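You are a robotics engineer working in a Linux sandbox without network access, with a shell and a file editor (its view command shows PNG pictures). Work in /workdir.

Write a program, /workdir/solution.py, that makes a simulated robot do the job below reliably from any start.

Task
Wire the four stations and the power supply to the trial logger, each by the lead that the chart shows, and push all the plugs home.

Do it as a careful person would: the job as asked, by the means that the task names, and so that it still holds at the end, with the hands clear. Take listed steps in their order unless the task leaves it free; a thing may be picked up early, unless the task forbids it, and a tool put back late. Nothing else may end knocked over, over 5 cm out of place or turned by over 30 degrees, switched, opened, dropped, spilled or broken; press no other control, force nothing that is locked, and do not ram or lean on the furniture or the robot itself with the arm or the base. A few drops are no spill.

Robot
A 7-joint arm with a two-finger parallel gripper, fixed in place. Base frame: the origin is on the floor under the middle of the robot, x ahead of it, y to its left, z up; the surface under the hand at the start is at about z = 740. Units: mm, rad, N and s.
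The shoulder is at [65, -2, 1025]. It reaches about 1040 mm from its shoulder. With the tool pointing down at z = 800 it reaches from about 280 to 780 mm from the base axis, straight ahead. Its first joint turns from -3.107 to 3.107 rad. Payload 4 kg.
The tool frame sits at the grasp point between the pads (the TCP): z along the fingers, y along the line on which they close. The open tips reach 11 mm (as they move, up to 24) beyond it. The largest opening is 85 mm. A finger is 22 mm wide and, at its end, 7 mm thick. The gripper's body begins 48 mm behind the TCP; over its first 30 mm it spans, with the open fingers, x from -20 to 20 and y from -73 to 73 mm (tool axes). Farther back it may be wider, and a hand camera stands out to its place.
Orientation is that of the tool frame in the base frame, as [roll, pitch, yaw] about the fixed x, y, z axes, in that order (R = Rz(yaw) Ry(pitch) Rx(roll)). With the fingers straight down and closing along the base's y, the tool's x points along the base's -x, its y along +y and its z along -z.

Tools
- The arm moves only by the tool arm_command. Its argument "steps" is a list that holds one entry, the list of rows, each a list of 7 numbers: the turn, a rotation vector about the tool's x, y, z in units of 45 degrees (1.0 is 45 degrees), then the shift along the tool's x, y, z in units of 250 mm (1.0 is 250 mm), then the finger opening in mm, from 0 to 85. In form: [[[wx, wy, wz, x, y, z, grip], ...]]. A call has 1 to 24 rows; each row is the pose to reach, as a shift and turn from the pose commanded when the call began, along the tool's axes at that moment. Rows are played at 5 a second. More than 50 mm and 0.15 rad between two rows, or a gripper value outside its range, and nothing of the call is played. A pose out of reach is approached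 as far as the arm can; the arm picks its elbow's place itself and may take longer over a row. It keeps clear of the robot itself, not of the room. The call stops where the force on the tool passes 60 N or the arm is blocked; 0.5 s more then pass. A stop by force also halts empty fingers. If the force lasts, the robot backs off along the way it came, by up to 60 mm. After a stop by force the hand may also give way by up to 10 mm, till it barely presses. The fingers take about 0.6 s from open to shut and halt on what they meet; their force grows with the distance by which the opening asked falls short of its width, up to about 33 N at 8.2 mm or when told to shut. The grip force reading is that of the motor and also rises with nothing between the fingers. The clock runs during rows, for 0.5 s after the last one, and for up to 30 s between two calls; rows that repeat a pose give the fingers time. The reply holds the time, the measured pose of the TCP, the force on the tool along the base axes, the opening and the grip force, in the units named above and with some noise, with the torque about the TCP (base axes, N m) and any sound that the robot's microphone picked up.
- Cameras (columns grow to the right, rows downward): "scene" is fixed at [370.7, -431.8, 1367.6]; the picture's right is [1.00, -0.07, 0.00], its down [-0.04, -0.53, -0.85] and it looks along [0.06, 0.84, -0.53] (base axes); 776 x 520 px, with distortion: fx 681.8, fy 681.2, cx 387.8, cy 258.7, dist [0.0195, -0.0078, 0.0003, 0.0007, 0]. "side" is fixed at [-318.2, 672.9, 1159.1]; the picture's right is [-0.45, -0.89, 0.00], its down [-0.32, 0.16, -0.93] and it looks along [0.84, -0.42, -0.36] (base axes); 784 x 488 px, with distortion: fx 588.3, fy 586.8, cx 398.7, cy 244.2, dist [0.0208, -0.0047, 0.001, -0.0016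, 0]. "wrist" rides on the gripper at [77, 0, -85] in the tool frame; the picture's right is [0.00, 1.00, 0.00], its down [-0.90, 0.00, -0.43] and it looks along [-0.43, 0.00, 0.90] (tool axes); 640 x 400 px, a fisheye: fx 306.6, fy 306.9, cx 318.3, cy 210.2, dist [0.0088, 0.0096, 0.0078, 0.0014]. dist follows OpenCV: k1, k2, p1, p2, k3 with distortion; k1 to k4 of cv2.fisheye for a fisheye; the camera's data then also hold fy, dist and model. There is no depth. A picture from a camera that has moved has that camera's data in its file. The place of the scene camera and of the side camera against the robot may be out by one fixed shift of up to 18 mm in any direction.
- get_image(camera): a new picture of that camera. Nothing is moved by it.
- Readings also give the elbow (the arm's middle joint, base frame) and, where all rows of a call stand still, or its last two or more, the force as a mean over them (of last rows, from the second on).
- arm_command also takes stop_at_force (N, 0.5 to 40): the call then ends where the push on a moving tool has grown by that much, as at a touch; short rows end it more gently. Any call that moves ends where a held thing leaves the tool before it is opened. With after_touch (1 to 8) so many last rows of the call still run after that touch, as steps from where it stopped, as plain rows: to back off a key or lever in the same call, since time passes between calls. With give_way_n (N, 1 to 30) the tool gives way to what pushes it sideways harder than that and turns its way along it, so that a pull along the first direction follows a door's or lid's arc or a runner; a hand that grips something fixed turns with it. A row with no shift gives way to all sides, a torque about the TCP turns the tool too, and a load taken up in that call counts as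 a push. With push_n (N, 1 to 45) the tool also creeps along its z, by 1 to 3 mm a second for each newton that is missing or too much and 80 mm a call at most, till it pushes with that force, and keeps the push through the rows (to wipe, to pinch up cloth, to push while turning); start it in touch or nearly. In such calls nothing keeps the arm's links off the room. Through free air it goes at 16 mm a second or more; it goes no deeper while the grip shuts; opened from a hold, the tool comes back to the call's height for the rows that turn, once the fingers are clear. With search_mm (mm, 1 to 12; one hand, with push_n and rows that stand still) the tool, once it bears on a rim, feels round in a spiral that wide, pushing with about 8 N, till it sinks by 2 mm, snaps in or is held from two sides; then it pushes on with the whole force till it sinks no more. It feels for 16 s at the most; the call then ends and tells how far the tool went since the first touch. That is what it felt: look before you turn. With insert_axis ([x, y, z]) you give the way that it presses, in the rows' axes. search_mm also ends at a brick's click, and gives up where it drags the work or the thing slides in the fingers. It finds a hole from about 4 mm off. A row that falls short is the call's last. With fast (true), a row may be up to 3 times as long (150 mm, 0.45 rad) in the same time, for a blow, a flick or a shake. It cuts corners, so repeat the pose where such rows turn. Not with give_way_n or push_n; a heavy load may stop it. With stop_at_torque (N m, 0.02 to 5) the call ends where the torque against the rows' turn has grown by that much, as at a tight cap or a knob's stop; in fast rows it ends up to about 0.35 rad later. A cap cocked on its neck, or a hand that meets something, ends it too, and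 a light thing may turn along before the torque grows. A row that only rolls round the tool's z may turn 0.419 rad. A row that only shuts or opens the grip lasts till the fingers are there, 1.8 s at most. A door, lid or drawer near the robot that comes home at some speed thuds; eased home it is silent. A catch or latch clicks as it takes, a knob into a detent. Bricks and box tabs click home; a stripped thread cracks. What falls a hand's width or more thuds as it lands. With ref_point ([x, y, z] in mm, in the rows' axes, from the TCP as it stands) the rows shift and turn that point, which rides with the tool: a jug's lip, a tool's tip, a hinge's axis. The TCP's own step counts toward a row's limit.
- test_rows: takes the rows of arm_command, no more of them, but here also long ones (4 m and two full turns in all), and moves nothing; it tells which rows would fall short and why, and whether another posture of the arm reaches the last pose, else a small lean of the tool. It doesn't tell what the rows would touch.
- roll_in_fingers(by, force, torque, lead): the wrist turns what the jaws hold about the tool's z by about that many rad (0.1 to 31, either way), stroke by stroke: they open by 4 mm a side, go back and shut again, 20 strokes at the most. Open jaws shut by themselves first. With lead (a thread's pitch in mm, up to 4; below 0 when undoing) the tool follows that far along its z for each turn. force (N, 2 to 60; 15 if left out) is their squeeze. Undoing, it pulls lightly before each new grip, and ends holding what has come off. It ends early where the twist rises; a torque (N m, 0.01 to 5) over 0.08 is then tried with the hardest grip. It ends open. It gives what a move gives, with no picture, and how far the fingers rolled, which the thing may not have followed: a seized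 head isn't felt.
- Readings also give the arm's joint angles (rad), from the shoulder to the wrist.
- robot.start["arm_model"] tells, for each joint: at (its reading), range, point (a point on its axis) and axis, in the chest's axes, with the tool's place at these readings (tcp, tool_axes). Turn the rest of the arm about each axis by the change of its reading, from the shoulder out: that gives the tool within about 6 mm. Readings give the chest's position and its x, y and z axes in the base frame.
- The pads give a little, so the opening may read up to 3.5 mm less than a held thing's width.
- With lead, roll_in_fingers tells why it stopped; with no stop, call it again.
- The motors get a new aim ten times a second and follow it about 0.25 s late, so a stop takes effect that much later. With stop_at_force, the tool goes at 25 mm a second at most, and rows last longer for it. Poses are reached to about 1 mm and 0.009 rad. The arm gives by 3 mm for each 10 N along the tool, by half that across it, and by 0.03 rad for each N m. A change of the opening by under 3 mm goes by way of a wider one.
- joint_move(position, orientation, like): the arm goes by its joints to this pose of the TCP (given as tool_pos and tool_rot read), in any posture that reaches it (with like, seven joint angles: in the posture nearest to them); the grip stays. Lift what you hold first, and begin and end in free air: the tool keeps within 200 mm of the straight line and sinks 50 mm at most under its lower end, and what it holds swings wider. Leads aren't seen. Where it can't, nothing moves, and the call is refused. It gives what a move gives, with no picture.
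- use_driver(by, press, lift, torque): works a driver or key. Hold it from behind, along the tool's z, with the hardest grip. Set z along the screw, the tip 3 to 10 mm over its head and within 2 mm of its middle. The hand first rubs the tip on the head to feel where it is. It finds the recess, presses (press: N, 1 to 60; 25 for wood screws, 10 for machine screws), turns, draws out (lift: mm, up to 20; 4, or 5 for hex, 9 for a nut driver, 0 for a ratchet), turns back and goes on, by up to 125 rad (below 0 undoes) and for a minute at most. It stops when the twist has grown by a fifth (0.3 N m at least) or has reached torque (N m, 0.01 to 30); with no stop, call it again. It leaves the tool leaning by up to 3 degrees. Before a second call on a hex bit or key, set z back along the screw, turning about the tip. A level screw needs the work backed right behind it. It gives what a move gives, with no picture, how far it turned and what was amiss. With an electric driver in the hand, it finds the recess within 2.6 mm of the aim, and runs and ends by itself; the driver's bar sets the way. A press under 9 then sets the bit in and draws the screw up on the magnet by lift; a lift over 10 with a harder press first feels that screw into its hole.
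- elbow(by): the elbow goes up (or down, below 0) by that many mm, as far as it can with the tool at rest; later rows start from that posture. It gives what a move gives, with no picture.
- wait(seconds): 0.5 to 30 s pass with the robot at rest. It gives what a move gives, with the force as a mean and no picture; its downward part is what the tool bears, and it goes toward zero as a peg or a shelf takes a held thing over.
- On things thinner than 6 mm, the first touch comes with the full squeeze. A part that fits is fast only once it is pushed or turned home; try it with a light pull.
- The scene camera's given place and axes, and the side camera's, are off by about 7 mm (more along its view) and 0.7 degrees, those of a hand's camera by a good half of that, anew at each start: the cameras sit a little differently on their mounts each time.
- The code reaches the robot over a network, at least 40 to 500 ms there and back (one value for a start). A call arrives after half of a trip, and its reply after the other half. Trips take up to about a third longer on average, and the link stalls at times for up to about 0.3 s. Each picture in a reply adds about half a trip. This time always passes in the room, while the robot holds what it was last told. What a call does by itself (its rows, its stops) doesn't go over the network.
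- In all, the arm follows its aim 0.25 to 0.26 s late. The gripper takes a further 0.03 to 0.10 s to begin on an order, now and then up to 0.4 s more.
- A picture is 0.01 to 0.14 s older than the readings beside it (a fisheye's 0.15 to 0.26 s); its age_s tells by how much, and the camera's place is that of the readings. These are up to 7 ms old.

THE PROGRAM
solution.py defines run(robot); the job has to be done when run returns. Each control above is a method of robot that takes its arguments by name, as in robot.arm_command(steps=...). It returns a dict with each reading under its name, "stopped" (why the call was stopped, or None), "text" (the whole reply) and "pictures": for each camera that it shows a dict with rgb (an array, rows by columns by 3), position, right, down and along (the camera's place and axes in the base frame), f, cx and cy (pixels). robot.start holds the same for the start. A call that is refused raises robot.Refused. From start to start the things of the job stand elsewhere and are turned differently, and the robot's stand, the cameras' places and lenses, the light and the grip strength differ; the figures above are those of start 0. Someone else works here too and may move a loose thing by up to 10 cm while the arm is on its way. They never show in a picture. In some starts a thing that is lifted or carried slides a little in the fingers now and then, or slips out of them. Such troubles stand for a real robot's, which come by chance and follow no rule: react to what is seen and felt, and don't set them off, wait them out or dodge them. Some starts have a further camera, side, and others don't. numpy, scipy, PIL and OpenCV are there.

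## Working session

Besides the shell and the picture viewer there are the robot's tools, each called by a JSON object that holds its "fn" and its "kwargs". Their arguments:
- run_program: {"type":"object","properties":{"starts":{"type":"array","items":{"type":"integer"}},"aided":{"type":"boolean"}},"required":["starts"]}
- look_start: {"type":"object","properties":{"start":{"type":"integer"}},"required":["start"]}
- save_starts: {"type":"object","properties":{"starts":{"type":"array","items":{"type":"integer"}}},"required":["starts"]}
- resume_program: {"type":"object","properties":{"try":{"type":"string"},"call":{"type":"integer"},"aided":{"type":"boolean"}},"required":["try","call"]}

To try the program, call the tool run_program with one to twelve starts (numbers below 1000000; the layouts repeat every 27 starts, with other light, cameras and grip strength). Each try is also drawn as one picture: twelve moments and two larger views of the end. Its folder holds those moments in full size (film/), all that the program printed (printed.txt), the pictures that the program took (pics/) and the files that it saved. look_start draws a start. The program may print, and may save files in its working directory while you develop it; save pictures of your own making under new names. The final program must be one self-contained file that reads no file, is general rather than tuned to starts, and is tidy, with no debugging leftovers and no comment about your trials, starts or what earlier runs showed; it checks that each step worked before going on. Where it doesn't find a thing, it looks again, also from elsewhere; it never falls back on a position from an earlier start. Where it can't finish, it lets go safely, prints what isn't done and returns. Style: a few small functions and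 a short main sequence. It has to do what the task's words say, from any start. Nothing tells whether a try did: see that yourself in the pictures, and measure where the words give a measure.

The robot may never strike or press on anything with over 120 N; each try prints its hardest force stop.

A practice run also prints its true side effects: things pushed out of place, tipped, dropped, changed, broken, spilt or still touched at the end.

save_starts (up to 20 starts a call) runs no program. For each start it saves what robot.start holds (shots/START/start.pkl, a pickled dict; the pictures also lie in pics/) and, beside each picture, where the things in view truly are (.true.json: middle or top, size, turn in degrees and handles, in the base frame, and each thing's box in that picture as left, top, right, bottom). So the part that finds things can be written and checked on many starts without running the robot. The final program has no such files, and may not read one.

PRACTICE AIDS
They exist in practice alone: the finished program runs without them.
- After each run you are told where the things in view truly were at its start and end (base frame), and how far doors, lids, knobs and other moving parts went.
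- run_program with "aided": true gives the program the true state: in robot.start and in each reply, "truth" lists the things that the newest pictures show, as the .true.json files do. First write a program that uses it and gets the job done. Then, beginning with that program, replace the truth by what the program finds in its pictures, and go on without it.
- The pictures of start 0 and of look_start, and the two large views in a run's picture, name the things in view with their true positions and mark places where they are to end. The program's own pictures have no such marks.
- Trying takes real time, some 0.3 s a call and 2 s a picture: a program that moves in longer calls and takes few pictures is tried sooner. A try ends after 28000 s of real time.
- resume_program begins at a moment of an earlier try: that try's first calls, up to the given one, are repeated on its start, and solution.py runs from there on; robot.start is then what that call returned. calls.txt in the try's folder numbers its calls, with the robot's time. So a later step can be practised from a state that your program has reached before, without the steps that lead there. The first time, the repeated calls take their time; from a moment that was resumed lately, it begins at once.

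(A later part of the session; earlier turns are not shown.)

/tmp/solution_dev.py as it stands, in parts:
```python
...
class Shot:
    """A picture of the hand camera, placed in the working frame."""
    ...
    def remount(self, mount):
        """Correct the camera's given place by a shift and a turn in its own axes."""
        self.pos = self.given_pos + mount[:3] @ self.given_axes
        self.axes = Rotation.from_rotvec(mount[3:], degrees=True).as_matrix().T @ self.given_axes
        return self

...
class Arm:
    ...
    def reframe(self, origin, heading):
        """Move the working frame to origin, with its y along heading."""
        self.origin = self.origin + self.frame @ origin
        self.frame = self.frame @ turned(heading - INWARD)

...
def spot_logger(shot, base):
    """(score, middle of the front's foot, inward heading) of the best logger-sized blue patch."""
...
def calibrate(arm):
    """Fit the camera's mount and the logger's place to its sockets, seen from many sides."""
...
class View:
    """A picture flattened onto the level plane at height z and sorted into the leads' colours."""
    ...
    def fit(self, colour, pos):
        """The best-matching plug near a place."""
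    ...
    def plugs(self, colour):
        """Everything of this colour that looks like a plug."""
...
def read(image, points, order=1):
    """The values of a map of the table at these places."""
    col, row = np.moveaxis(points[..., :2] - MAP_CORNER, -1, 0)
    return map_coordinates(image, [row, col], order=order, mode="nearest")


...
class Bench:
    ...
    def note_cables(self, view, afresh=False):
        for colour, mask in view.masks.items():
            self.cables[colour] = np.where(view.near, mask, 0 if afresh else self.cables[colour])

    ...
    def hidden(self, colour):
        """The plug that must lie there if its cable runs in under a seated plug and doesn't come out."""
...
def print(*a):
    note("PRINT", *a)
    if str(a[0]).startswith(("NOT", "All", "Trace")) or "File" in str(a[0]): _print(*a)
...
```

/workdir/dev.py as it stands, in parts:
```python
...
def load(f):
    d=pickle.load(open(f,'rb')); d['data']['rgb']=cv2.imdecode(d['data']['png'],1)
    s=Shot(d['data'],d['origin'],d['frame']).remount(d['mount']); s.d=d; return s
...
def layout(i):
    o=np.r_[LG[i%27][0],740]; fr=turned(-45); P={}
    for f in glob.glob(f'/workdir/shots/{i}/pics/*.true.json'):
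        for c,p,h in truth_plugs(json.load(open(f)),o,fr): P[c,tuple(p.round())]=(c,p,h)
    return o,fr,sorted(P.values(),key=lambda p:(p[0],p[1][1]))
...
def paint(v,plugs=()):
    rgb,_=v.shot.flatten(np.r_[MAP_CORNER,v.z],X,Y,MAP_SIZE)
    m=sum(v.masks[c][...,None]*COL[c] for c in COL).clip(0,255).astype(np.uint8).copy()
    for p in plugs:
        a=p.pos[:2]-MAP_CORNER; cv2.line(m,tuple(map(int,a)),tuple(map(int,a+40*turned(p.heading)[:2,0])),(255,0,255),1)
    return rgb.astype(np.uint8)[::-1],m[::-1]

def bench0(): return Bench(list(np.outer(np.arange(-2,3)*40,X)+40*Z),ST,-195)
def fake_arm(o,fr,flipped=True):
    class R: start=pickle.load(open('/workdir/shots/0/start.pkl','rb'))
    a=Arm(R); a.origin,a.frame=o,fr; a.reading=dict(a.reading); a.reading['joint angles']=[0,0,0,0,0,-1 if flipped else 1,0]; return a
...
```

View /workdir/runs/022_start332/film.png

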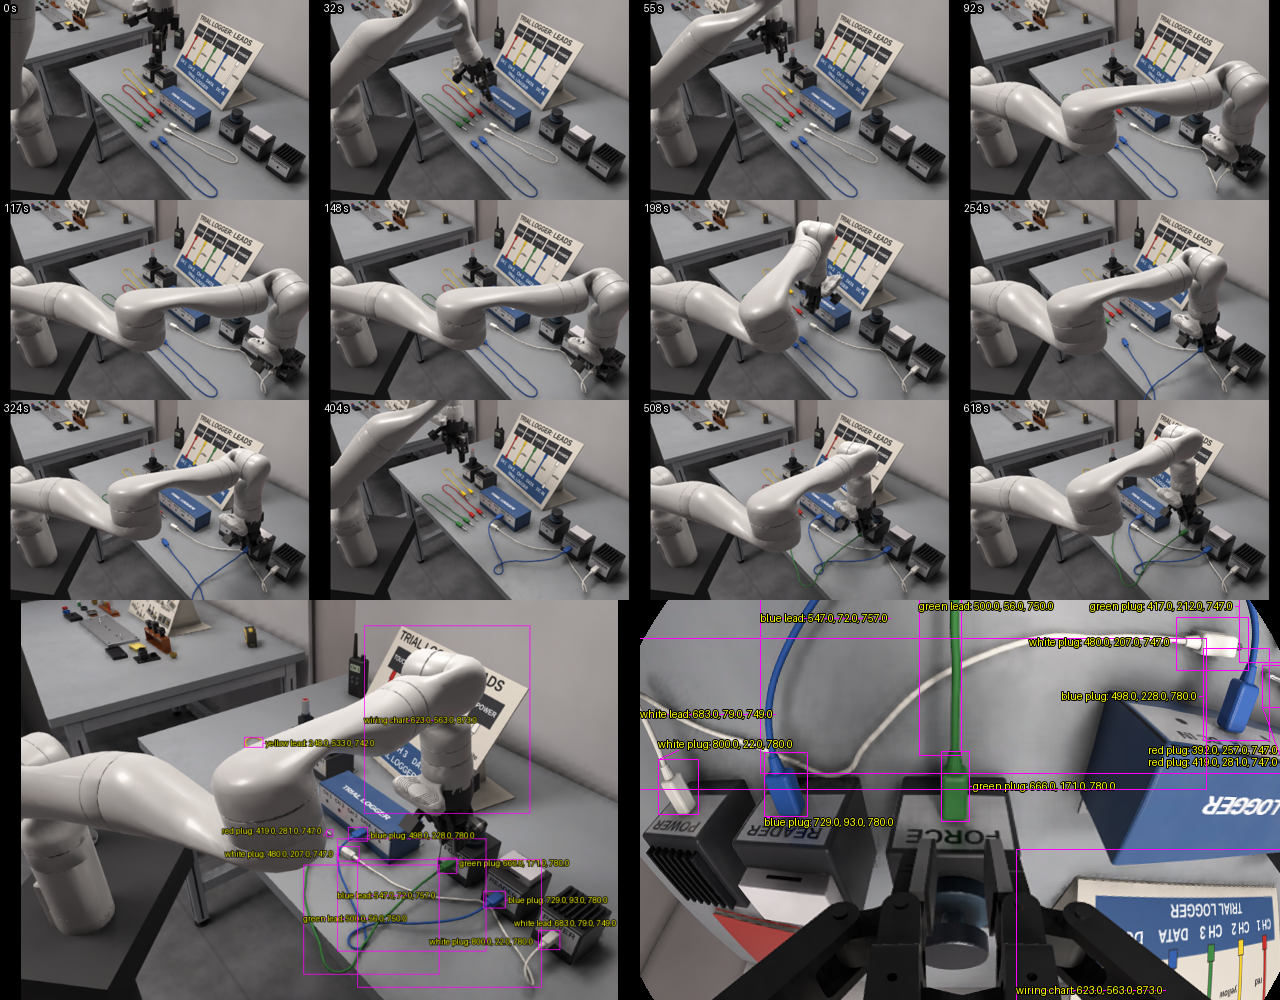

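```bash
cd /workdir/runs/022_start332 && python3 - <<'E'
import itertools
L=[open(f'detent_{c}.txt').read().splitlines() for c in ('white','blue','green')]
for r in itertools.zip_longest(*L,fillvalue=''): print(' | '.join(x[:34].ljust(34) for x in r))
E
ls pics/*wrist.png | tr '\n' ' '; grep get_image calls.txt | tr '\n' ';'
```

```text
-0.4 -0.14 -0.7                    | -0.4 0.00 -1.0                     | -0.4 -0.21 -2.0                   
-0.8 0.00 -0.1                     | -0.8 -0.14 2.6                     | -0.8 -0.21 1.4                    
-1.2 -0.07 2.3                     | -1.2 -0.14 4.9                     | -1.2 -0.07 3.3                    
-1.6 -0.14 7.1                     | -1.6 -0.14 7.4                     | -1.6 -0.14 6.5                    
-2.0 -1.06 8.0                     | -2.0 -1.13 8.1                     | -2.0 -1.13 8.6                    
-2.4 -2.26 7.9                     | -2.4 -1.91 8.1                     | -2.4 -3.04 7.6                    
-2.8 -3.39 7.4                     | -2.8 -2.90 8.2                     | -2.8 -3.32 6.9                    
-3.2 -3.39 7.0                     | -3.2 -3.39 8.4                     | -3.2 -3.25 6.0                    
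-3.6 -3.32 6.6                     | -3.6 -3.46 8.2                     | -3.6 -3.32 5.7                    
-4.0 -6.29 4.5                     | -4.0 -8.63 0.8 pop                 | -4.0 -3.47 6.3                    
-4.4 -6.22 -1.1                    | -4.4 -8.35 -7.9                    | -4.4 -3.61 7.5                    
-4.8 -6.15 -3.6                    | -4.8 -8.28 -14.8                   | -4.8 -4.31 7.9                    
-5.2 -6.15 -3.8                    | -5.2 -8.42 -19.1                   | -5.2 -5.94 7.8                    
-5.6 -5.59 -5.7                    | -5.6 -8.21 -23.5                   | -5.6 -5.94 7.9                    
-6.0 -5.80 -4.3                    | -5.2 0.21 -13.0 snap               | -6.0 -5.80 5.7                    
-6.4 -5.44 -3.7                    | -4.8 0.14 -3.5                     | -6.4 -5.87 7.6                    
-6.8 -5.59 -0.3                    | -4.4 0.07 5.0                      | -6.8 -6.50 7.6                    
-7.2 -5.73 2.9                     | -4.0 -1.69 10.3                    | -7.2 -6.86 8.5                    
-7.6 -9.33 0.3 pop                 | -3.6 -3.18 9.7                     | -7.6 -7.57 7.9                    
-8.0 -9.26 -1.7                    | -3.2 -3.39 8.3                     | -8.0 -8.91 8.0                    
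-8.4 -8.34 -2.9                    | -2.8 -3.39 6.0                     | -8.4 -8.84 5.7                    
-8.8 -8.34 -2.1                    | -2.4 -3.39 2.7                     | -8.8 -8.91 5.7                    
-9.2 -8.27 -0.4                    | -2.0 -3.53 0.4                     | -9.2 -8.91 6.0                    
-8.8 -8.98 -0.1                    | -1.6 -3.39 -3.4                    | -9.6 -9.26 8.0                    
-8.4 -8.98 -2.1                    | -1.2 -2.62 -7.6                    | -10.0 -9.62 7.9                   
-8.0 -8.13 -2.6                    | -0.8 -1.41 -9.9                    | -10.4 -13.72 3.2                  
-7.6 -8.13 -2.4                    | -0.4 0.00 -9.8                     | -10.8 -12.87 -3.0                 
-7.2 -7.57 -3.2                    | -0.0 0.14 -7.7                     | -11.2 -11.88 -5.9                 
-6.8 -6.86 -3.2                    | 0.4 0.28 -9.6                      | -11.6 -12.02 -4.4                 
-6.4 -6.86 -3.2                    | 0.8 0.28 -9.9                      | -12.0 -12.02 -4.5                 
-6.0 -6.29 -4.7                    | 1.2 0.21 -12.1                     | -12.4 -12.02 -4.9                 
-5.6 -5.87 -5.0                    | 1.6 0.28 -14.4                     | -12.8 -11.88 -2.1                 
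-5.2 -5.66 -5.6                    | 2.0 0.42 -17.5                     | -13.2 -12.09 -0.2                 
-4.8 -5.52 -6.0                    | 2.4 0.78 -21.4                     | -13.6 -12.52 3.0                  
-4.4 -4.67 -7.4                    |                                    | -14.0 -13.86 2.5                  
-4.0 -4.24 -8.4                    |                                    | -14.4 -14.71 2.8                  
-3.6 -4.46 -9.3                    |                                    | -14.8 -14.78 2.2                  
-3.2 -4.24 -9.5                    |                                    | -15.2 -15.20 2.6                  
-2.8 -1.27 -8.7                    |                                    | -15.6 -15.20 2.5                  
-2.4 -1.34 -5.7 snap               |                                    | -16.0 -16.12 2.3                  
-2.0 -1.20 -3.2                    |                                    | -16.4 -16.76 1.5                  
-1.6 -1.13 -3.0                    |                                    | -16.8 -16.90 2.3                  
-1.2 -1.27 -1.7                    |                                    | -17.2 -17.04 2.6                  
-0.8 -1.13 -3.4                    |                                    | -17.6 -17.04 2.7                  
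-0.4 -1.06 -3.7                    |                                    | -17.2 -17.32 2.5                  
0.0 -1.13 -5.7                     |                                    | -16.8 -17.39 1.7                  
0.4 -0.78 -7.7                     |                                    | -16.4 -17.39 -0.5                 
0.8 0.21 -8.9                      |                                    | -16.0 -17.25 -2.8                 
1.2 0.14 -9.7                      |                                    | -15.6 -15.20 -2.3                 
1.6 0.28 -14.1                     |                                    | -15.2 -15.20 -2.8                 
2.0 0.28 -16.6                     |                                    | -14.8 -14.64 -2.6                 
2.4 0.35 -19.5                     |                                    | -14.4 -14.71 -2.7                 
2.8 0.35 -23.8                     |                                    | -14.0 -13.86 -2.4                 
                                   |                                    | -13.6 -13.22 -2.2                 
                                   |                                    | -13.2 -13.08 -1.8                 
                                   |                                    | -12.8 -13.08 -2.4                 
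                                   |                                    | -12.4 -12.73 -2.4                 
                                   |                                    | -12.0 -12.30 -3.6                 
                                   |                                    | -11.6 -12.02 -3.3                 
                                   |                                    | -11.2 -11.81 -5.4                 
                                   |                                    | -10.8 -11.81 -5.6                 
                                   |                                    | -10.4 -11.03 -7.6                 
                                   |                                    | -10.0 -10.33 -9.2                 
                                   |                                    | -9.6 -9.97 -11.1                  
                                   |                                    | -9.2 -9.90 -10.6                  
                                   |                                    | -8.8 -7.28 -8.0                   
                                   |                                    | -8.4 -7.07 -4.2                   
                                   |                                    | -8.0 -7.07 -2.8                   
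                                   |                                    | -7.6 -7.07 -2.0                   
                                   |                                    | -7.2 -7.07 -0.5                   
                                   |                                    | -6.8 -7.07 -0.9                   
                                   |                                    | -6.4 -7.00 -1.9                   
                                   |                                    | -6.0 -7.00 -4.8                   
                                   |                                    | -5.6 -7.00 -7.5                   
                                   |                                    | -5.2 -4.74 -8.0                   
                                   |                                    | -4.8 -4.60 -6.3                   
                                   |                                    | -4.4 -4.60 -7.5                   
                                   |                                    | -4.0 -4.31 -8.1                   
                                   |                                    | -3.6 -3.68 -8.0                   
                                   |                                    | -3.2 -3.68 -8.2                   
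                                   |                                    | -2.8 -2.69 -7.6                   
                                   |                                    | -2.4 -2.05 -8.0                   
                                   |                                    | -2.0 -2.05 -6.8                   
                                   |                                    | -1.6 -2.05 -6.8                   
                                   |                                    | -1.2 -1.56 -8.1                   
                                   |                                    | -0.8 -0.42 -8.1                   
                                   |                                    | -0.4 -0.21 -6.9                   
                                   |                                    | 0.0 -0.14 -7.6                    
                                   |                                    | 0.4 0.07 -8.2                     
                                   |                                    | 0.8 0.07 -11.3                    
                                   |                                    | 1.2 0.07 -11.0                    
                                   |                                    | 1.6 0.14 -17.4                    
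                                   |                                    | 2.0 0.07 -20.4                    
pics/000_wrist.png pics/003_wrist.png pics/005_wrist.png pics/008_wrist.png pics/010_wrist.png pics/013_wrist.png pics/015_wrist.png pics/018_wrist.png pics/021_wrist.png pics/025_wrist.png pics/028_wrist.png pics/031_wrist.png pics/034_wrist.png pics/037_wrist.png pics/120_wrist.png pics/123_wrist.png pics/125_wrist.png pics/136_wrist.png pics/138_wrist.png pics/141_wrist.png pics/198_wrist.png pics/200_wrist.png pics/203_wrist.png pics/218_wrist.png pics/220_wrist.png pics/222_wrist.png pics/226_wrist.png pics/229_wrist.png pics/231_wrist.png pics/235_wrist.png pics/237_wrist.png pics/240_wrist.png 2 14.5 s get_image;4 18.7 s get_image;6 21.9 s get_image;8 24.6 s get_image;10 27.4 s get_image;12 30.2 s get_image;14 33.0 s get_image;17 37.6 s get_image;20 43.4 s get_image;22 46.8 s get_image;24 49.9 s get_image;26 55.8 s get_image;28 63.2 s get_image;97 179.8 s get_image;99 185.2 s get_image;101 192.6 s get_image;110 214.8 s get_image;112 220.3 s get_image;114 227.4 s get_image;165 330.8 s get_image;167 336.3 s get_image;169 343.6 s get_image;182 382.4 s get_image;184 387.0 s get_image;186 393.6 s get_image;190 400.4 s get_image;192 405.3 s get_image;194 412.7 s get_image;198 419.5 s get_image;200 424.3 s get_image;202 430.4 s get_image;
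```

```bash
cd /workdir && cat runs/022_start332/pics/222_wrist.json | head -c 700; echo; cat xlib.py | head -40; cat t9.py; python3 - <<'E'
import cv2,numpy as np
fs=[123,125,218,220,222,231]
ims=[cv2.imread(f'/workdir/runs/022_start332/pics/{k:03d}_wrist.png') for k in fs]
for im,k in zip(ims,fs): cv2.putText(im,str(k),(5,15),0,0.5,(0,0,255),1)
cv2.imwrite('/workdir/view/w332.png',np.vstack([np.hstack(ims[i:i+2]) for i in (0,2,4)]))
E
```

```text
{"position": [483.4, 207.1, 1008.5], "right": [-0.7099, 0.7043, 0.009], "down": [0.6388, 0.6385, 0.4292], "along": [0.2965, 0.3104, -0.9032], "f": 306.6, "cx": 318.3, "cy": 210.2, "fy": 306.9, "dist": [0.0088, 0.0096, 0.0078, 0.0014], "model": "fisheye", "age_s": 0.207}
import numpy as np, pickle, time
from scipy.spatial.transform import Rotation as Rot
np.set_printoptions(precision=2,suppress=True,linewidth=200)
Z=np.array([0,0,1.])
def pose(r):
    return np.array(r['tool_pos'],float), Rot.from_euler('xyz',r['tool_rot']).as_matrix()
def ori(yaw,tilt=0,roll=0):
    return Rot.from_euler('ZXY',[yaw,-roll,-tilt],degrees=True).as_matrix()@np.diag([-1.,1,-1])
n=np.array([.70711,.70711,0]);u=np.array([.70711,-.70711,0]);B=np.array([u,n,Z]);O=np.array([445.3,375.5,780.])
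KNOWN={'stopped','text','t','tool_pos','tool_rot','ft_force','ft_torque','finger_gap','gripper_force','joint angles','elbow','chest position','chest axes','pictures','mean force','truth',"joints allow a turn about the tool's z of"}
class X:
    def __init__(s,robot): s.robot=robot; s.r=robot.start; s.g=85
    def log(s,tag):
        r=s.r; p=np.array(r['tool_pos'])-O; f=np.array(r.get('mean force',r['ft_force']))
        extra=[l for l in r['text'].split('\n') if l.split(':')[0] not in r or l.startswith(('stop','sound'))]
        print(f"{tag[:14]:14s} t{r['t']:.0f} unz {B@p} F {B@f} T {B@np.array(r['ft_torque'])} gap {r['finger_gap']} {r['gripper_force']} q {np.round(r['joint angles'],1)[[2,4,5,6]]}",[k+str(r[k]) for k in r if k not in KNOWN],' '.join(extra)[:230])
    def go(s,p,R=None,g=None,step=40,hold=0,tag='',**kw):
        p0,R0=pose(s.r); R=R0 if R is None else R; s.g=s.g if g is None else g
        rv=Rot.from_matrix(R0.T@R).as_rotvec(); d=R0.T@(np.array(p)-p0)
        n=int(min(24-hold,max(1,np.ceil(np.linalg.norm(d)/step),np.ceil(np.linalg.norm(rv)/.12))))
        rows=[[*(rv*k/n/(np.pi/4)),*(d*k/n/250),s.g] for k in list(range(1,n+1))+[n]*hold]
        s.r=s.robot.arm_command(steps=[[list(map(float,r)) for r in rows]],**kw); s.log('go '+tag)
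    def rel(s,d,g=None,step=40,hold=0,tag='',**kw):
        p0,R0=pose(s.r); s.g=s.g if g is None else g; d=R0.T@np.array(d,float)
        n=int(min(24-hold,max(1,np.ceil(np.linalg.norm(d)/step))))
        rows=[[0,0,0,*(d*k/n/250),s.g] for k in list(range(1,n+1))+[n]*hold]
        s.r=s.robot.arm_command(steps=[[list(map(float,r)) for r in rows]],**kw); s.log('rel '+tag)
    def wait(s,t=.5):
        s.r=s.robot.wait(seconds=t); s.log('wait')
    def pic(s,name,cam='wrist'):
        r=s.robot.get_image(camera=cam); c=r['pictures'][cam]; pass
        pickle.dump(dict(c,truth=r.get('truth'),reading=s.r['text']),open(f'{name}.pkl','wb')); return r
    def posture(s,p,R,like):
        s.r=s.robot.joint_move(position=list(map(float,p)),orientation=Rot.from_matrix(R).as_euler('xyz').tolist(),like=like); s.log('joint_move')
# crop of raw pictures: t9.py RUN:shot ...
from dev import *
ims=[]
for a in sys.argv[1:]:
    r,k=a.split(':'); s=load(glob.glob(f'runs/{r.split("_")[0]}_start{r.split("_")[1]}')[0]+f'/s{int(k):03d}.pkl')
    im=np.ascontiguousarray(s.rgb[::-1,::-1]); cv2.putText(im,a,(5,18),0,.55,(255,0,255),2); ims.append(im)
while len(ims)%3 and len(ims)>3: ims.append(ims[0]*0)
cv2.imwrite('view/a.png',np.vstack([np.hstack(ims[i:i+3]) for i in range(0,len(ims),3)])[...,::-1])
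```

View /workdir/view/w332.png

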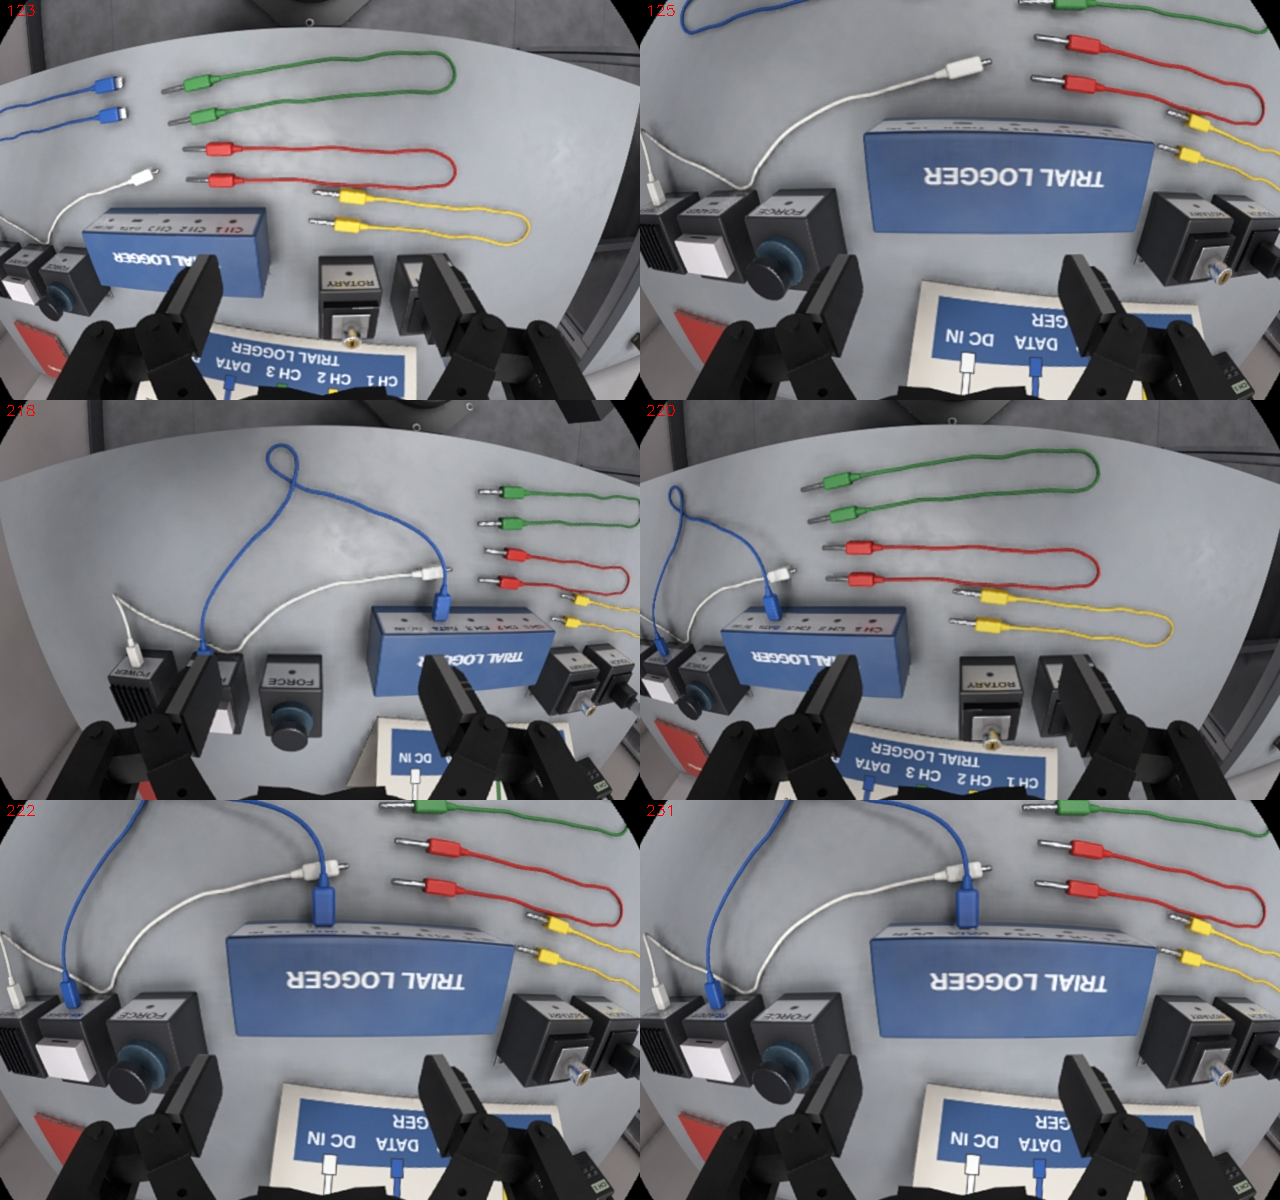

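```bash
cd /workdir && cat dev.py ed.py; cat t11.py | head -50
```

```text
import pickle,json,glob,os,sys
exec(''.join(open(f).read() for f in sorted(glob.glob('/workdir/src/*.py'))))
np.set_printoptions(precision=1,suppress=True,linewidth=200)
def load(f):
    d=pickle.load(open(f,'rb')); d['data']['rgb']=cv2.imdecode(d['data']['png'],1)
    s=Shot(d['data'],d['origin'],d['frame']).remount(d['mount']); s.d=d; return s
def truth_plugs(things,origin,frame):
    out=[]
    things=things['things'] if isinstance(things,dict) else things
    for t in things or []:
        if t['name'].endswith(' plug'):
            h=t['yaw']+90; c=np.array(t['centre'])-(t['size'][2]/2-25)*turned(h)[:,0]
            out.append((t['name'][:-5],(c-origin)@frame,wrap(h-np.degrees(np.arctan2(frame[1,0],frame[0,0])))))
    return out
LG=pickle.load(open('/workdir/lg.pkl','rb'))
def layout(i):
    o=np.r_[LG[i%27][0],740]; fr=turned(-45); P={}
    for f in glob.glob(f'/workdir/shots/{i}/pics/*.true.json'):
        for c,p,h in truth_plugs(json.load(open(f)),o,fr): P[c,tuple(p.round())]=(c,p,h)
    return o,fr,sorted(P.values(),key=lambda p:(p[0],p[1][1]))
ST=[np.array([x,67,40.]) for x in (-305,-205,200,300,400)]
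COL=dict(red=(255,0,0),yellow=(255,255,0),green=(0,255,0),blue=(60,90,255),white=(255,255,255))
def paint(v,plugs=()):
    rgb,_=v.shot.flatten(np.r_[MAP_CORNER,v.z],X,Y,MAP_SIZE)
    m=sum(v.masks[c][...,None]*COL[c] for c in COL).clip(0,255).astype(np.uint8).copy()
    for p in plugs:
        a=p.pos[:2]-MAP_CORNER; cv2.line(m,tuple(map(int,a)),tuple(map(int,a+40*turned(p.heading)[:2,0])),(255,0,255),1)
    return rgb.astype(np.uint8)[::-1],m[::-1]

def bench0(): return Bench(list(np.outer(np.arange(-2,3)*40,X)+40*Z),ST,-195)
def fake_arm(o,fr,flipped=True):
    class R: start=pickle.load(open('/workdir/shots/0/start.pkl','rb'))
    a=Arm(R); a.origin,a.frame=o,fr; a.reading=dict(a.reading); a.reading['joint angles']=[0,0,0,0,0,-1 if flipped else 1,0]; return a
def state(a):
    r,k=a.split(':'); R=f'/workdir/runs/{r.split("_")[0]}_start{r.split("_")[1]}'
    d=pickle.load(open(f'{R}/b{int(k):03d}.pkl','rb')); b=bench0(); b.edge=d['edge']
    b.filled={s for s in b.sockets if s.name in [f[0] for f in d['filled']]}
    b.loose=[Plug(*p) for p in d['loose']]; p=b.loose[0]
    b.cables={c:np.float32(cv2.imdecode(v,0))/255 for c,v in d['cables'].items()}
    b.map_heights(without=p)
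    return fake_arm(d['origin'],d['frame'],d['flipped']),b,p
def sub(f,a,b):
    f='/workdir/src/'+[n for n in __import__('os').listdir('/workdir/src') if n.startswith(f)][0]
    s=open(f).read(); assert s.count(a)==1,(f,a,s.count(a)); open(f,'w').write(s.replace(a,b))
def func(f,name,new):
    import re,os
    f='/workdir/src/'+[n for n in os.listdir('/workdir/src') if n.startswith(f)][0]
    s=open(f).read(); m=re.search(r'^def '+name+r'\(.*?(?=\n\n\n|\Z)',s,re.S|re.M); assert m,name
    open(f,'w').write(s[:m.start()]+new.strip('\n')+s[m.end():] if new else s[:m.start()]+s[m.end()+3:])
from dev import *
ims=[]
for a in sys.argv[1:]:
    arm,b,p=state(a); c=trace(b.cables[p.colour],p); t=time.time()
    im=sum(b.cables[k][...,None]*COL[k] for k in COL).clip(0,255)*0.6+np.where(b.heights>20,90,b.heights*5)[...,None]
    im=cv2.resize(im.clip(0,255).astype(np.uint8),None,fx=2,fy=2,interpolation=cv2.INTER_NEAREST)
    B=body_grips(b,p); t1=time.time()-t; G=list(itertools.islice(moving_grips(arm,b,p),1))
    px=lambda q:tuple(map(int,(q[:2]-MAP_CORNER)*2))
    for q in c: cv2.circle(im,px(q),1,(255,0,255),-1)
    def draw(g,col):
        for sg in (1,-1):
            o=g.width+PLAY; P=g.pos+corners((-11,sg*o/2,TIP),(11,sg*(o/2+7),TIP))[[0,2,6,4]]@hand_axes(g.angles).T
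            cv2.polylines(im,[np.int32([px(q) for q in P])],True,col,1)
    txt=''
    if B: draw(B[0],(255,160,0)); txt+=f' body {B[0].angles} {B[0].offset} {B[0].cost:.1f}'
    if G:
        g,f=G[0]; draw(g,(0,255,255)); txt+=f' pinch {g.angles} L{g.offset[0]:.0f} w{g.width} {g.cost:.1f}'; pose=plan_put_down(arm,b,p,g,f)
        if pose: cv2.line(im,px(pose[0]),px(pose[0]+hand_axes(pose[1])@g.offset),(255,255,255),2); cv2.circle(im,px(pose[0]),5,(0,255,255),1)
    x,y=np.int32((p.pos[:2]-MAP_CORNER)*2); x=np.clip(x-320,0,1680); y=np.clip(y-300,60,760)
    im=np.ascontiguousarray(im[y:y+440,x:x+640][::-1]); cv2.putText(im,a,(5,18),0,.55,(255,0,255),2); ims.append(im)
    print(a,'trace',len(c),txt,f'{t1:.1f}s {time.time()-t:.1f}s')
while len(ims)%3 and len(ims)>3: ims.append(ims[0]*0)
cv2.imwrite('view/a.png',np.vstack([np.hstack(ims[i:i+3]) for i in range(0,len(ims),3)])[...,::-1])
```

```bash
cd /workdir && rm -rf src_v3 && cp -r src src_v3 && cat > t15.py <<'E'
from dev import *
def raw(R,k):
    d=json.load(open(f'{R}/pics/{k:03d}_wrist.json')); d['rgb']=cv2.imread(f'{R}/pics/{k:03d}_wrist.png')[...,::-1]; return d
def survey(R,n):
    o,fr,_=layout(n%27); arm=fake_arm(o,fr)
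    ks=iter([8,10,13,15,18,21,25])
    global face
    face=lambda arm,*a: Shot(raw(R,next(ks)),arm.origin,arm.frame)
    calibrate(arm); return arm
if __name__=='__main__':
    R='runs/022_start332'; arm=survey(R,332); print(arm.origin,arm.mount)
    b=bench0(); b.filled={s for s in b.sockets if s.name in('POWER','READER','DATA')}
    ims=[]
    for k in (218,220,222):
        v=View(Shot(raw(R,k),arm.origin,arm.frame).remount(arm.mount),b,3); b.note_cables(v,afresh=k==218)
        P=v.plugs('white'); print(k,[(p.pos,round(p.heading),round(p.score,2)) for p in P], 'fit',v.fit('white',np.array([45,-58,7.])), 'blob',read(cv2.dilate(cv2.GaussianBlur(v.masks['white'],(0,0),4),np.ones((25,25))),np.array([[45,-58.]])),b.hidden('white'))
        a,m=paint(v,P); ims.append(np.hstack([a[330:470,520:760],m[330:470,520:760]]))
    cv2.imwrite('view/a.png',cv2.resize(np.vstack(ims),None,fx=2.5,fy=2.5)[...,::-1])
E
python3 t15.py
```

```text
Traceback (most recent call last):
  File "/workdir/t15.py", line 11, in <module>
    R='runs/022_start332'; arm=survey(R,332); print(arm.origin,arm.mount)
                               ~~~~~~^^^^^^^
  File "/workdir/t15.py", line 9, in survey
    calibrate(arm); return arm
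    ~~~~~~~~~^^^^^
  File "<string>", line 369, in calibrate
  File "<string>", line 342, in face
  File "<string>", line 261, in move
  File "<string>", line 243, in play
AttributeError: type object 'R' has no attribute 'arm_command'
```

View /workdir/view/a.png

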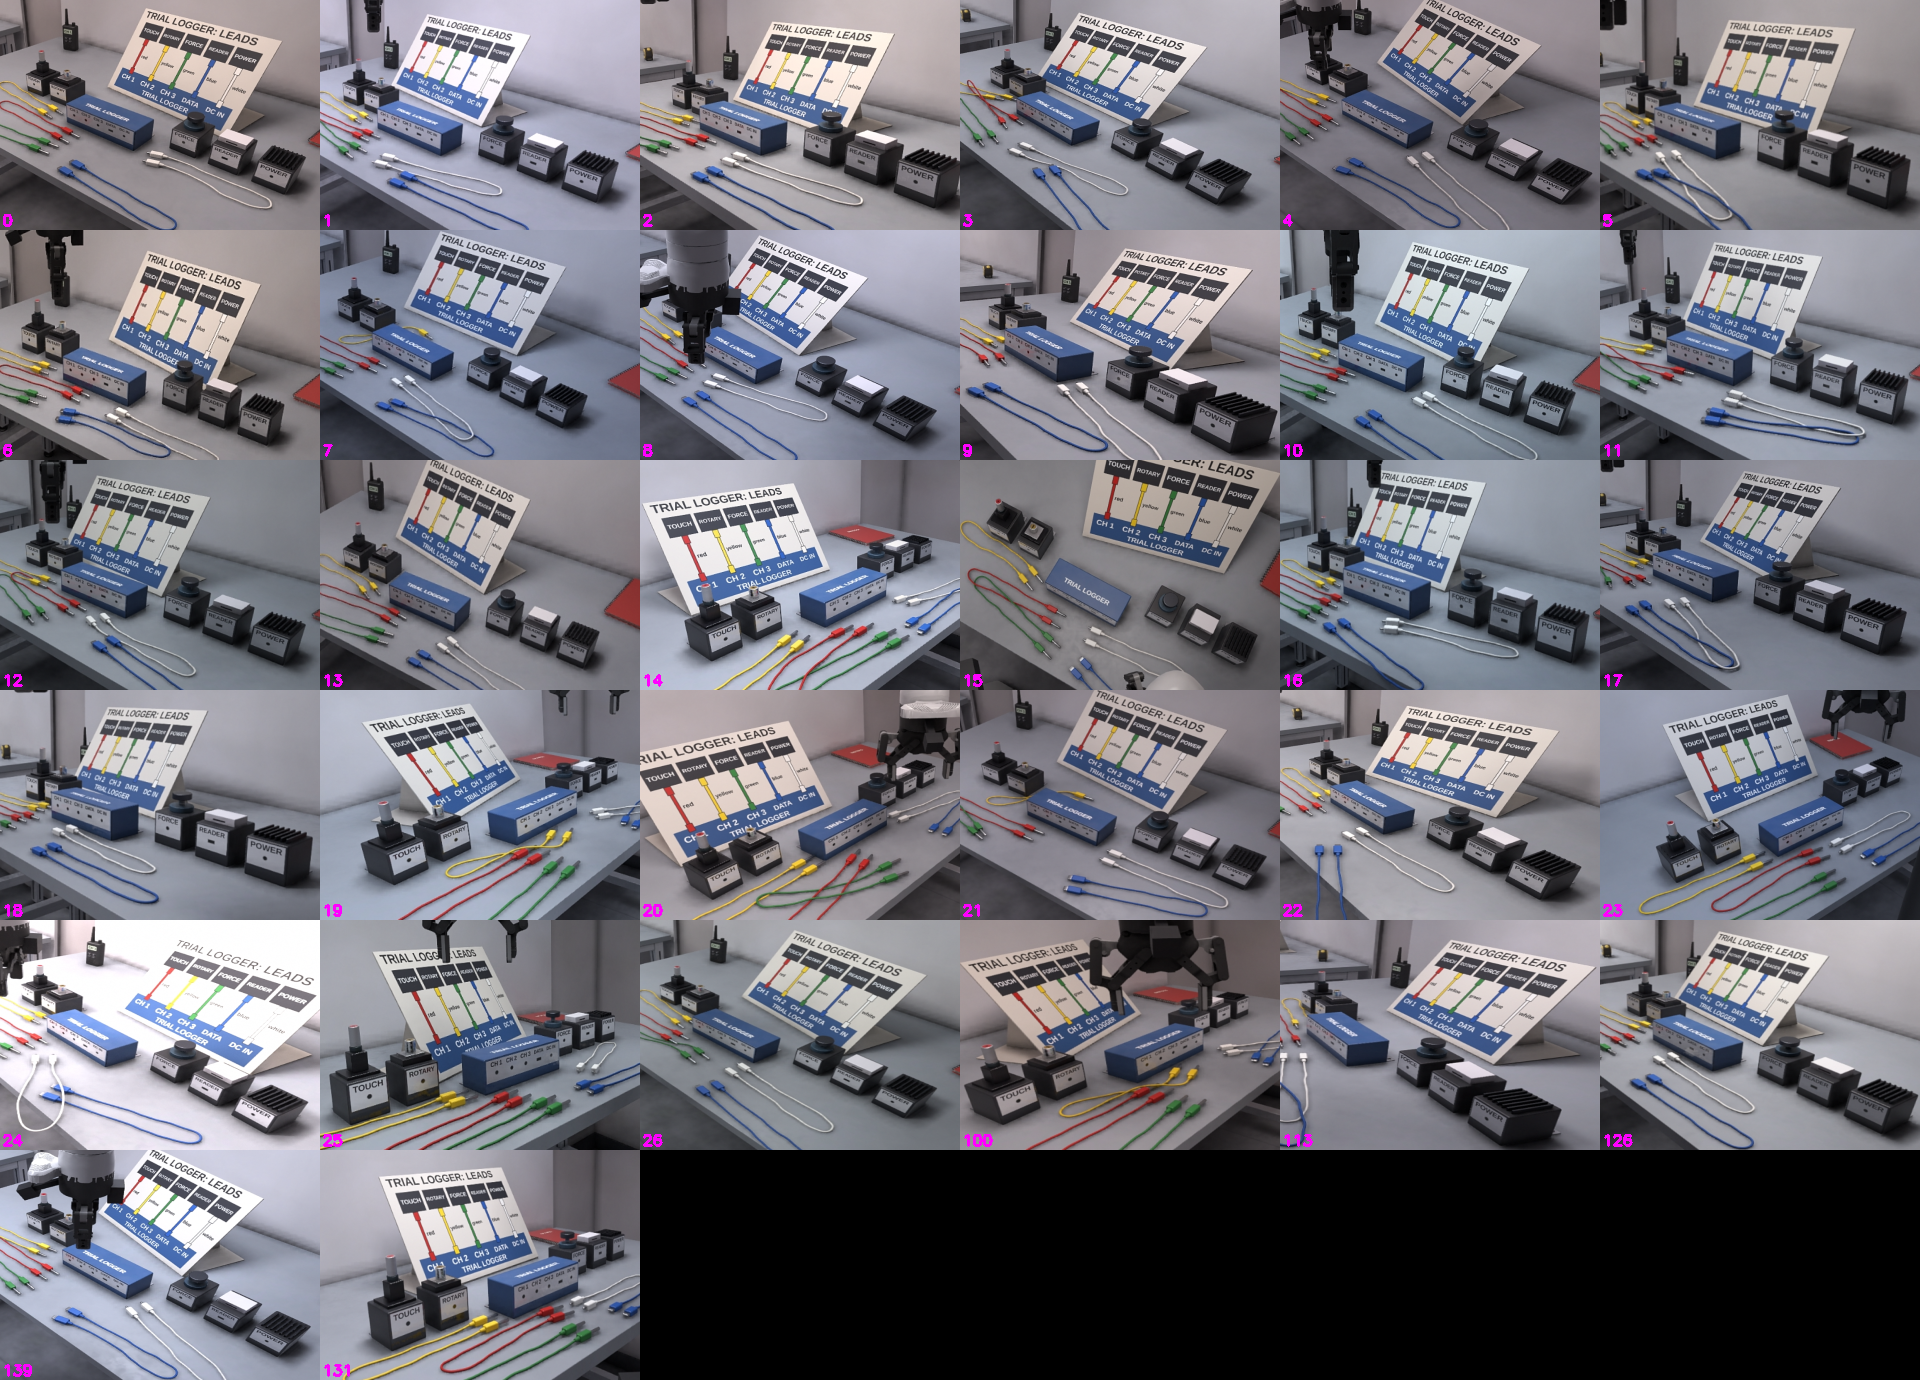

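```bash
cd /workdir && sed -i 's/^    global face$/    import dev/; s/^    face=lambda/    dev.face=lambda/' t15.py && python3 t15.py
```

```text
Traceback (most recent call last):
  File "/workdir/t15.py", line 11, in <module>
    R='runs/022_start332'; arm=survey(R,332); print(arm.origin,arm.mount)
                               ~~~~~~^^^^^^^
  File "/workdir/t15.py", line 9, in survey
    calibrate(arm); return arm
    ~~~~~~~~~^^^^^
  File "<string>", line 369, in calibrate
  File "/workdir/t15.py", line 8, in <lambda>
    dev.face=lambda arm,*a: Shot(raw(R,next(ks)),arm.origin,arm.frame)
                                       ~~~~^^^^
StopIteration
```

View /workdir/view/a.png

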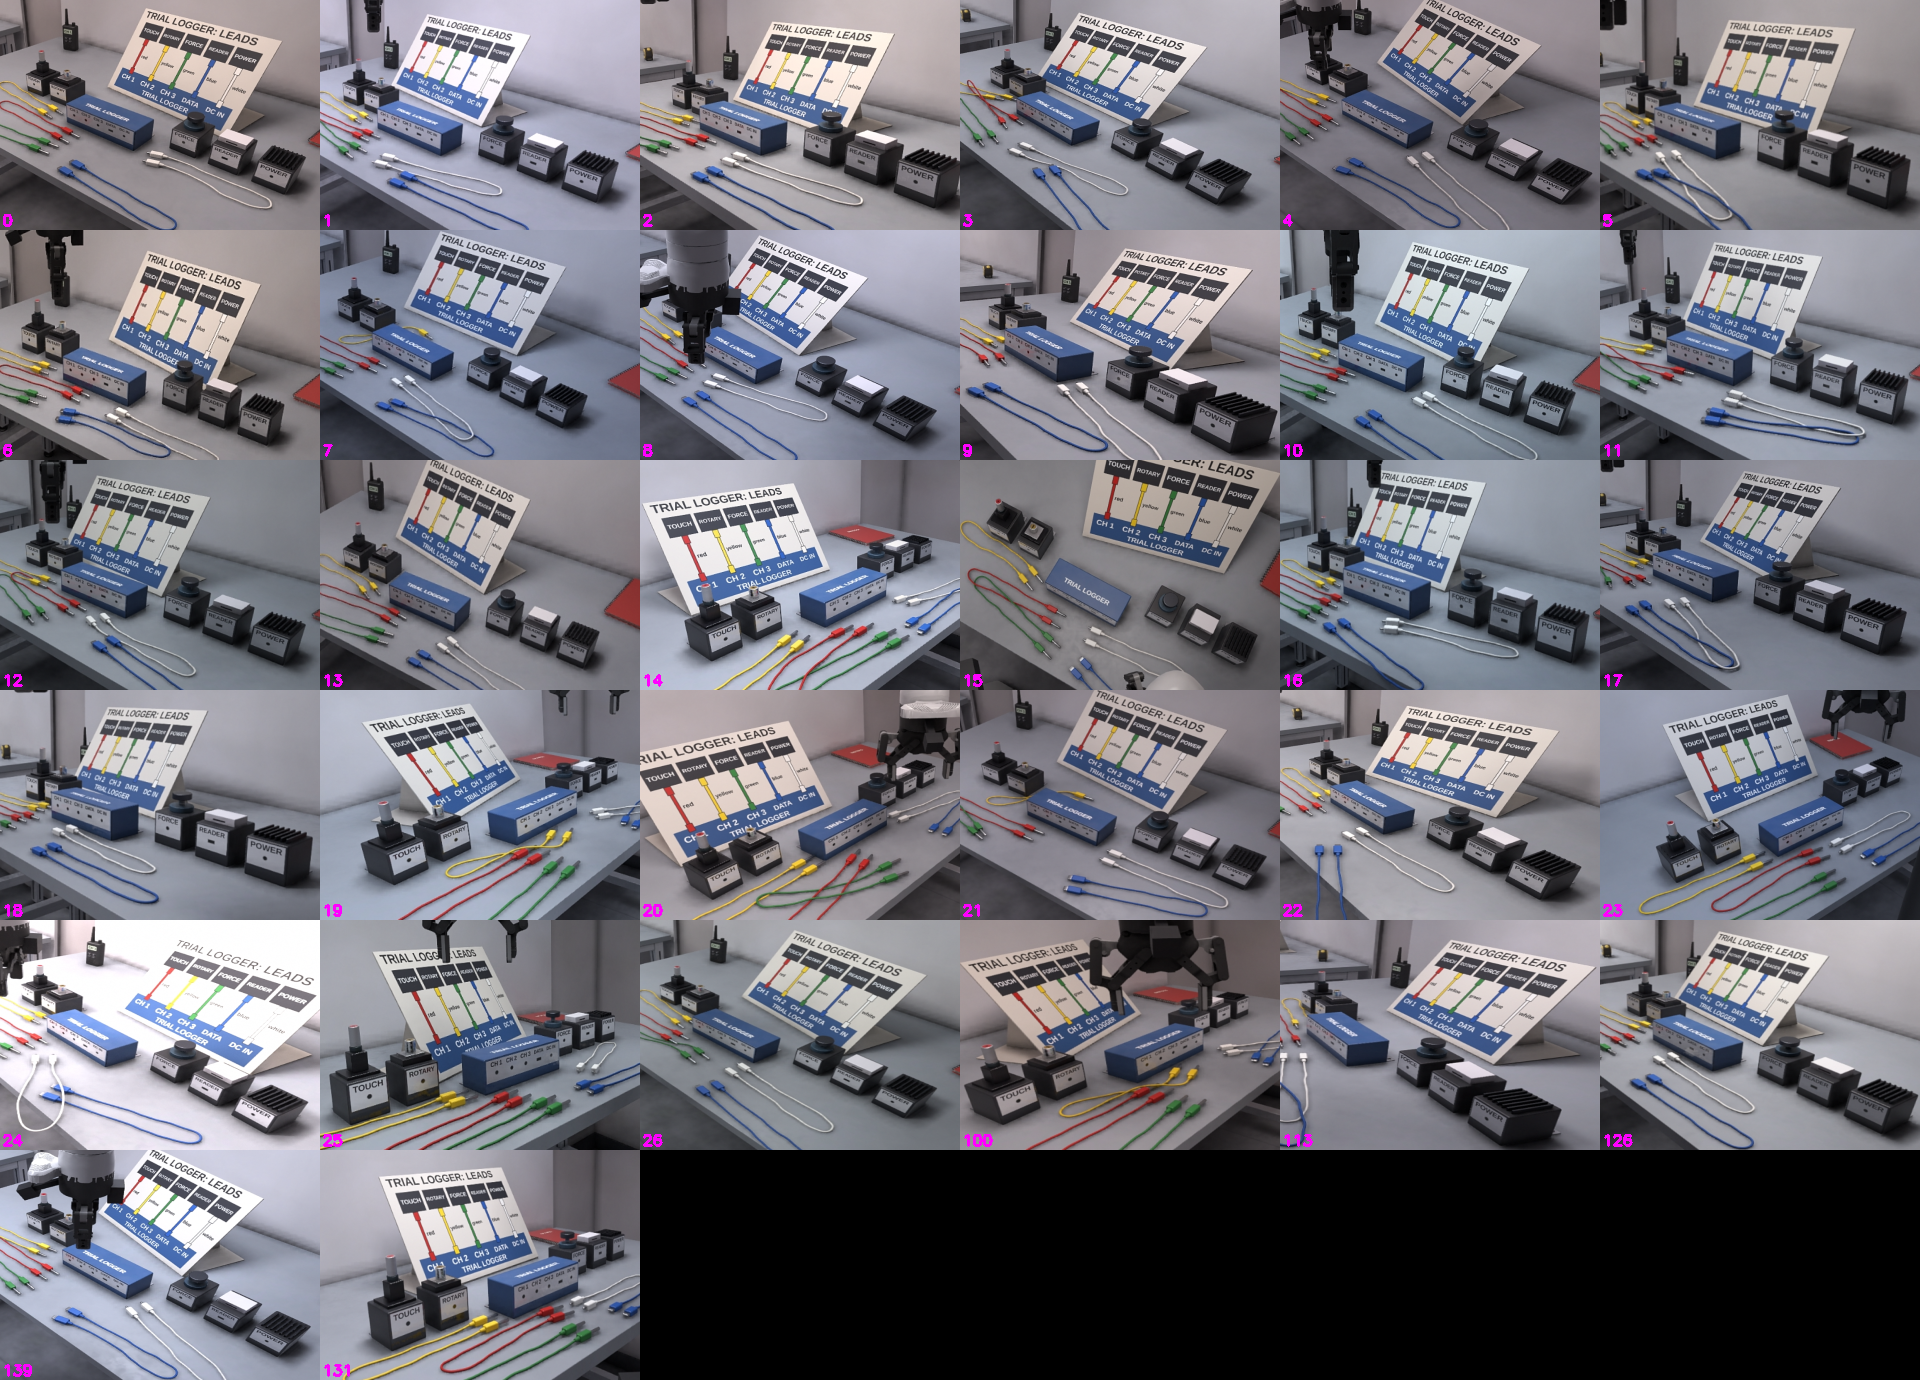

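```bash
cd /workdir && python3 - <<'E'
s=open('t15.py').read()
s=s.replace("    ks=iter([8,10,13,15,18,21,25])","""    K=sorted(int(f[-13:-10]) for f in glob.glob(R+'/pics/*_wrist.png'))
    for k in K[1:3]:
        sc,o,h=spot_logger(Shot(raw(R,k),arm.origin,arm.frame),arm.base); print(k,sc,o,h)
        if sc>.65: arm.reframe(o,h)
    ks=iter(K[2:])""")
open('t15.py','w').write(s)
E
python3 t15.py
```

```text
3 0.8748758435249329 [ -2.4 -11.6   0. ] 90
5 0.656692385673523 [-48.9 186.5   0. ] 78Traceback (most recent call last):
  File "/workdir/t15.py", line 15, in <module>
    R='runs/022_start332'; arm=survey(R,332); print(arm.origin,arm.mount)
                               ~~~~~~^^^^^^^
  File "/workdir/t15.py", line 13, in survey
    calibrate(arm); return arm
    ~~~~~~~~~^^^^^
  File "<string>", line 376, in calibrate
dev.Trouble: the logger's sockets were not found
```

```bash
cd /workdir && sed -i 's/K\[1:3\]/K[1:2]/' t15.py && python3 t15.py
```

```text
3 0.8748758435249329 [ -2.4 -11.6   0. ] 90
[479.7 268.6 739.8] [-0.7  2.  -4.3 -0.2  0.1 -0.1]
218 [(array([ 46.2, -41.4,   7. ]), -175, np.float64(0.64)), (array([425.3,  -1.8,   7. ]), -89, np.float64(0.46)), (array([ 46.6, -41.4,   7. ]), -176, np.float64(0.64)), (array([425.1,  -1.7,   7. ]), -88, np.float64(0.46)), (array([ 46.2, -42.5,   7. ]), -174, np.float64(0.64))] fit Plug(colour='white', pos=array([ 39.8, -47.1,   7. ]), heading=np.float64(-76.72198430335607), score=np.float64(0.19040480412020575)) blob [0.7] [Plug(colour='white', pos=array([ 19., -38.,   7.]), heading=np.float64(-180.0), score=0.5)]
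220 [(array([ 48. , -42.7,   7. ]), -171, np.float64(0.6)), (array([ 44.7, -43.1,   7. ]), -171, np.float64(0.59))] fit Plug(colour='white', pos=array([ 45.2, -44.8,   7. ]), heading=np.float64(-4.170579542236965), score=np.float64(0.47905822443417895)) blob [0.8] [Plug(colour='white', pos=array([ 31., -35.,   7.]), heading=np.float64(-180.0), score=0.5)]
222 [] fit Plug(colour='white', pos=array([ 63.8, -41.7,   7. ]), heading=np.float64(15.869062683872016), score=np.float64(0.4044775640765487)) blob [0.5] [Plug(colour='white', pos=array([279.,  59.,   7.]), heading=np.float64(45.0), score=0.5)]
```

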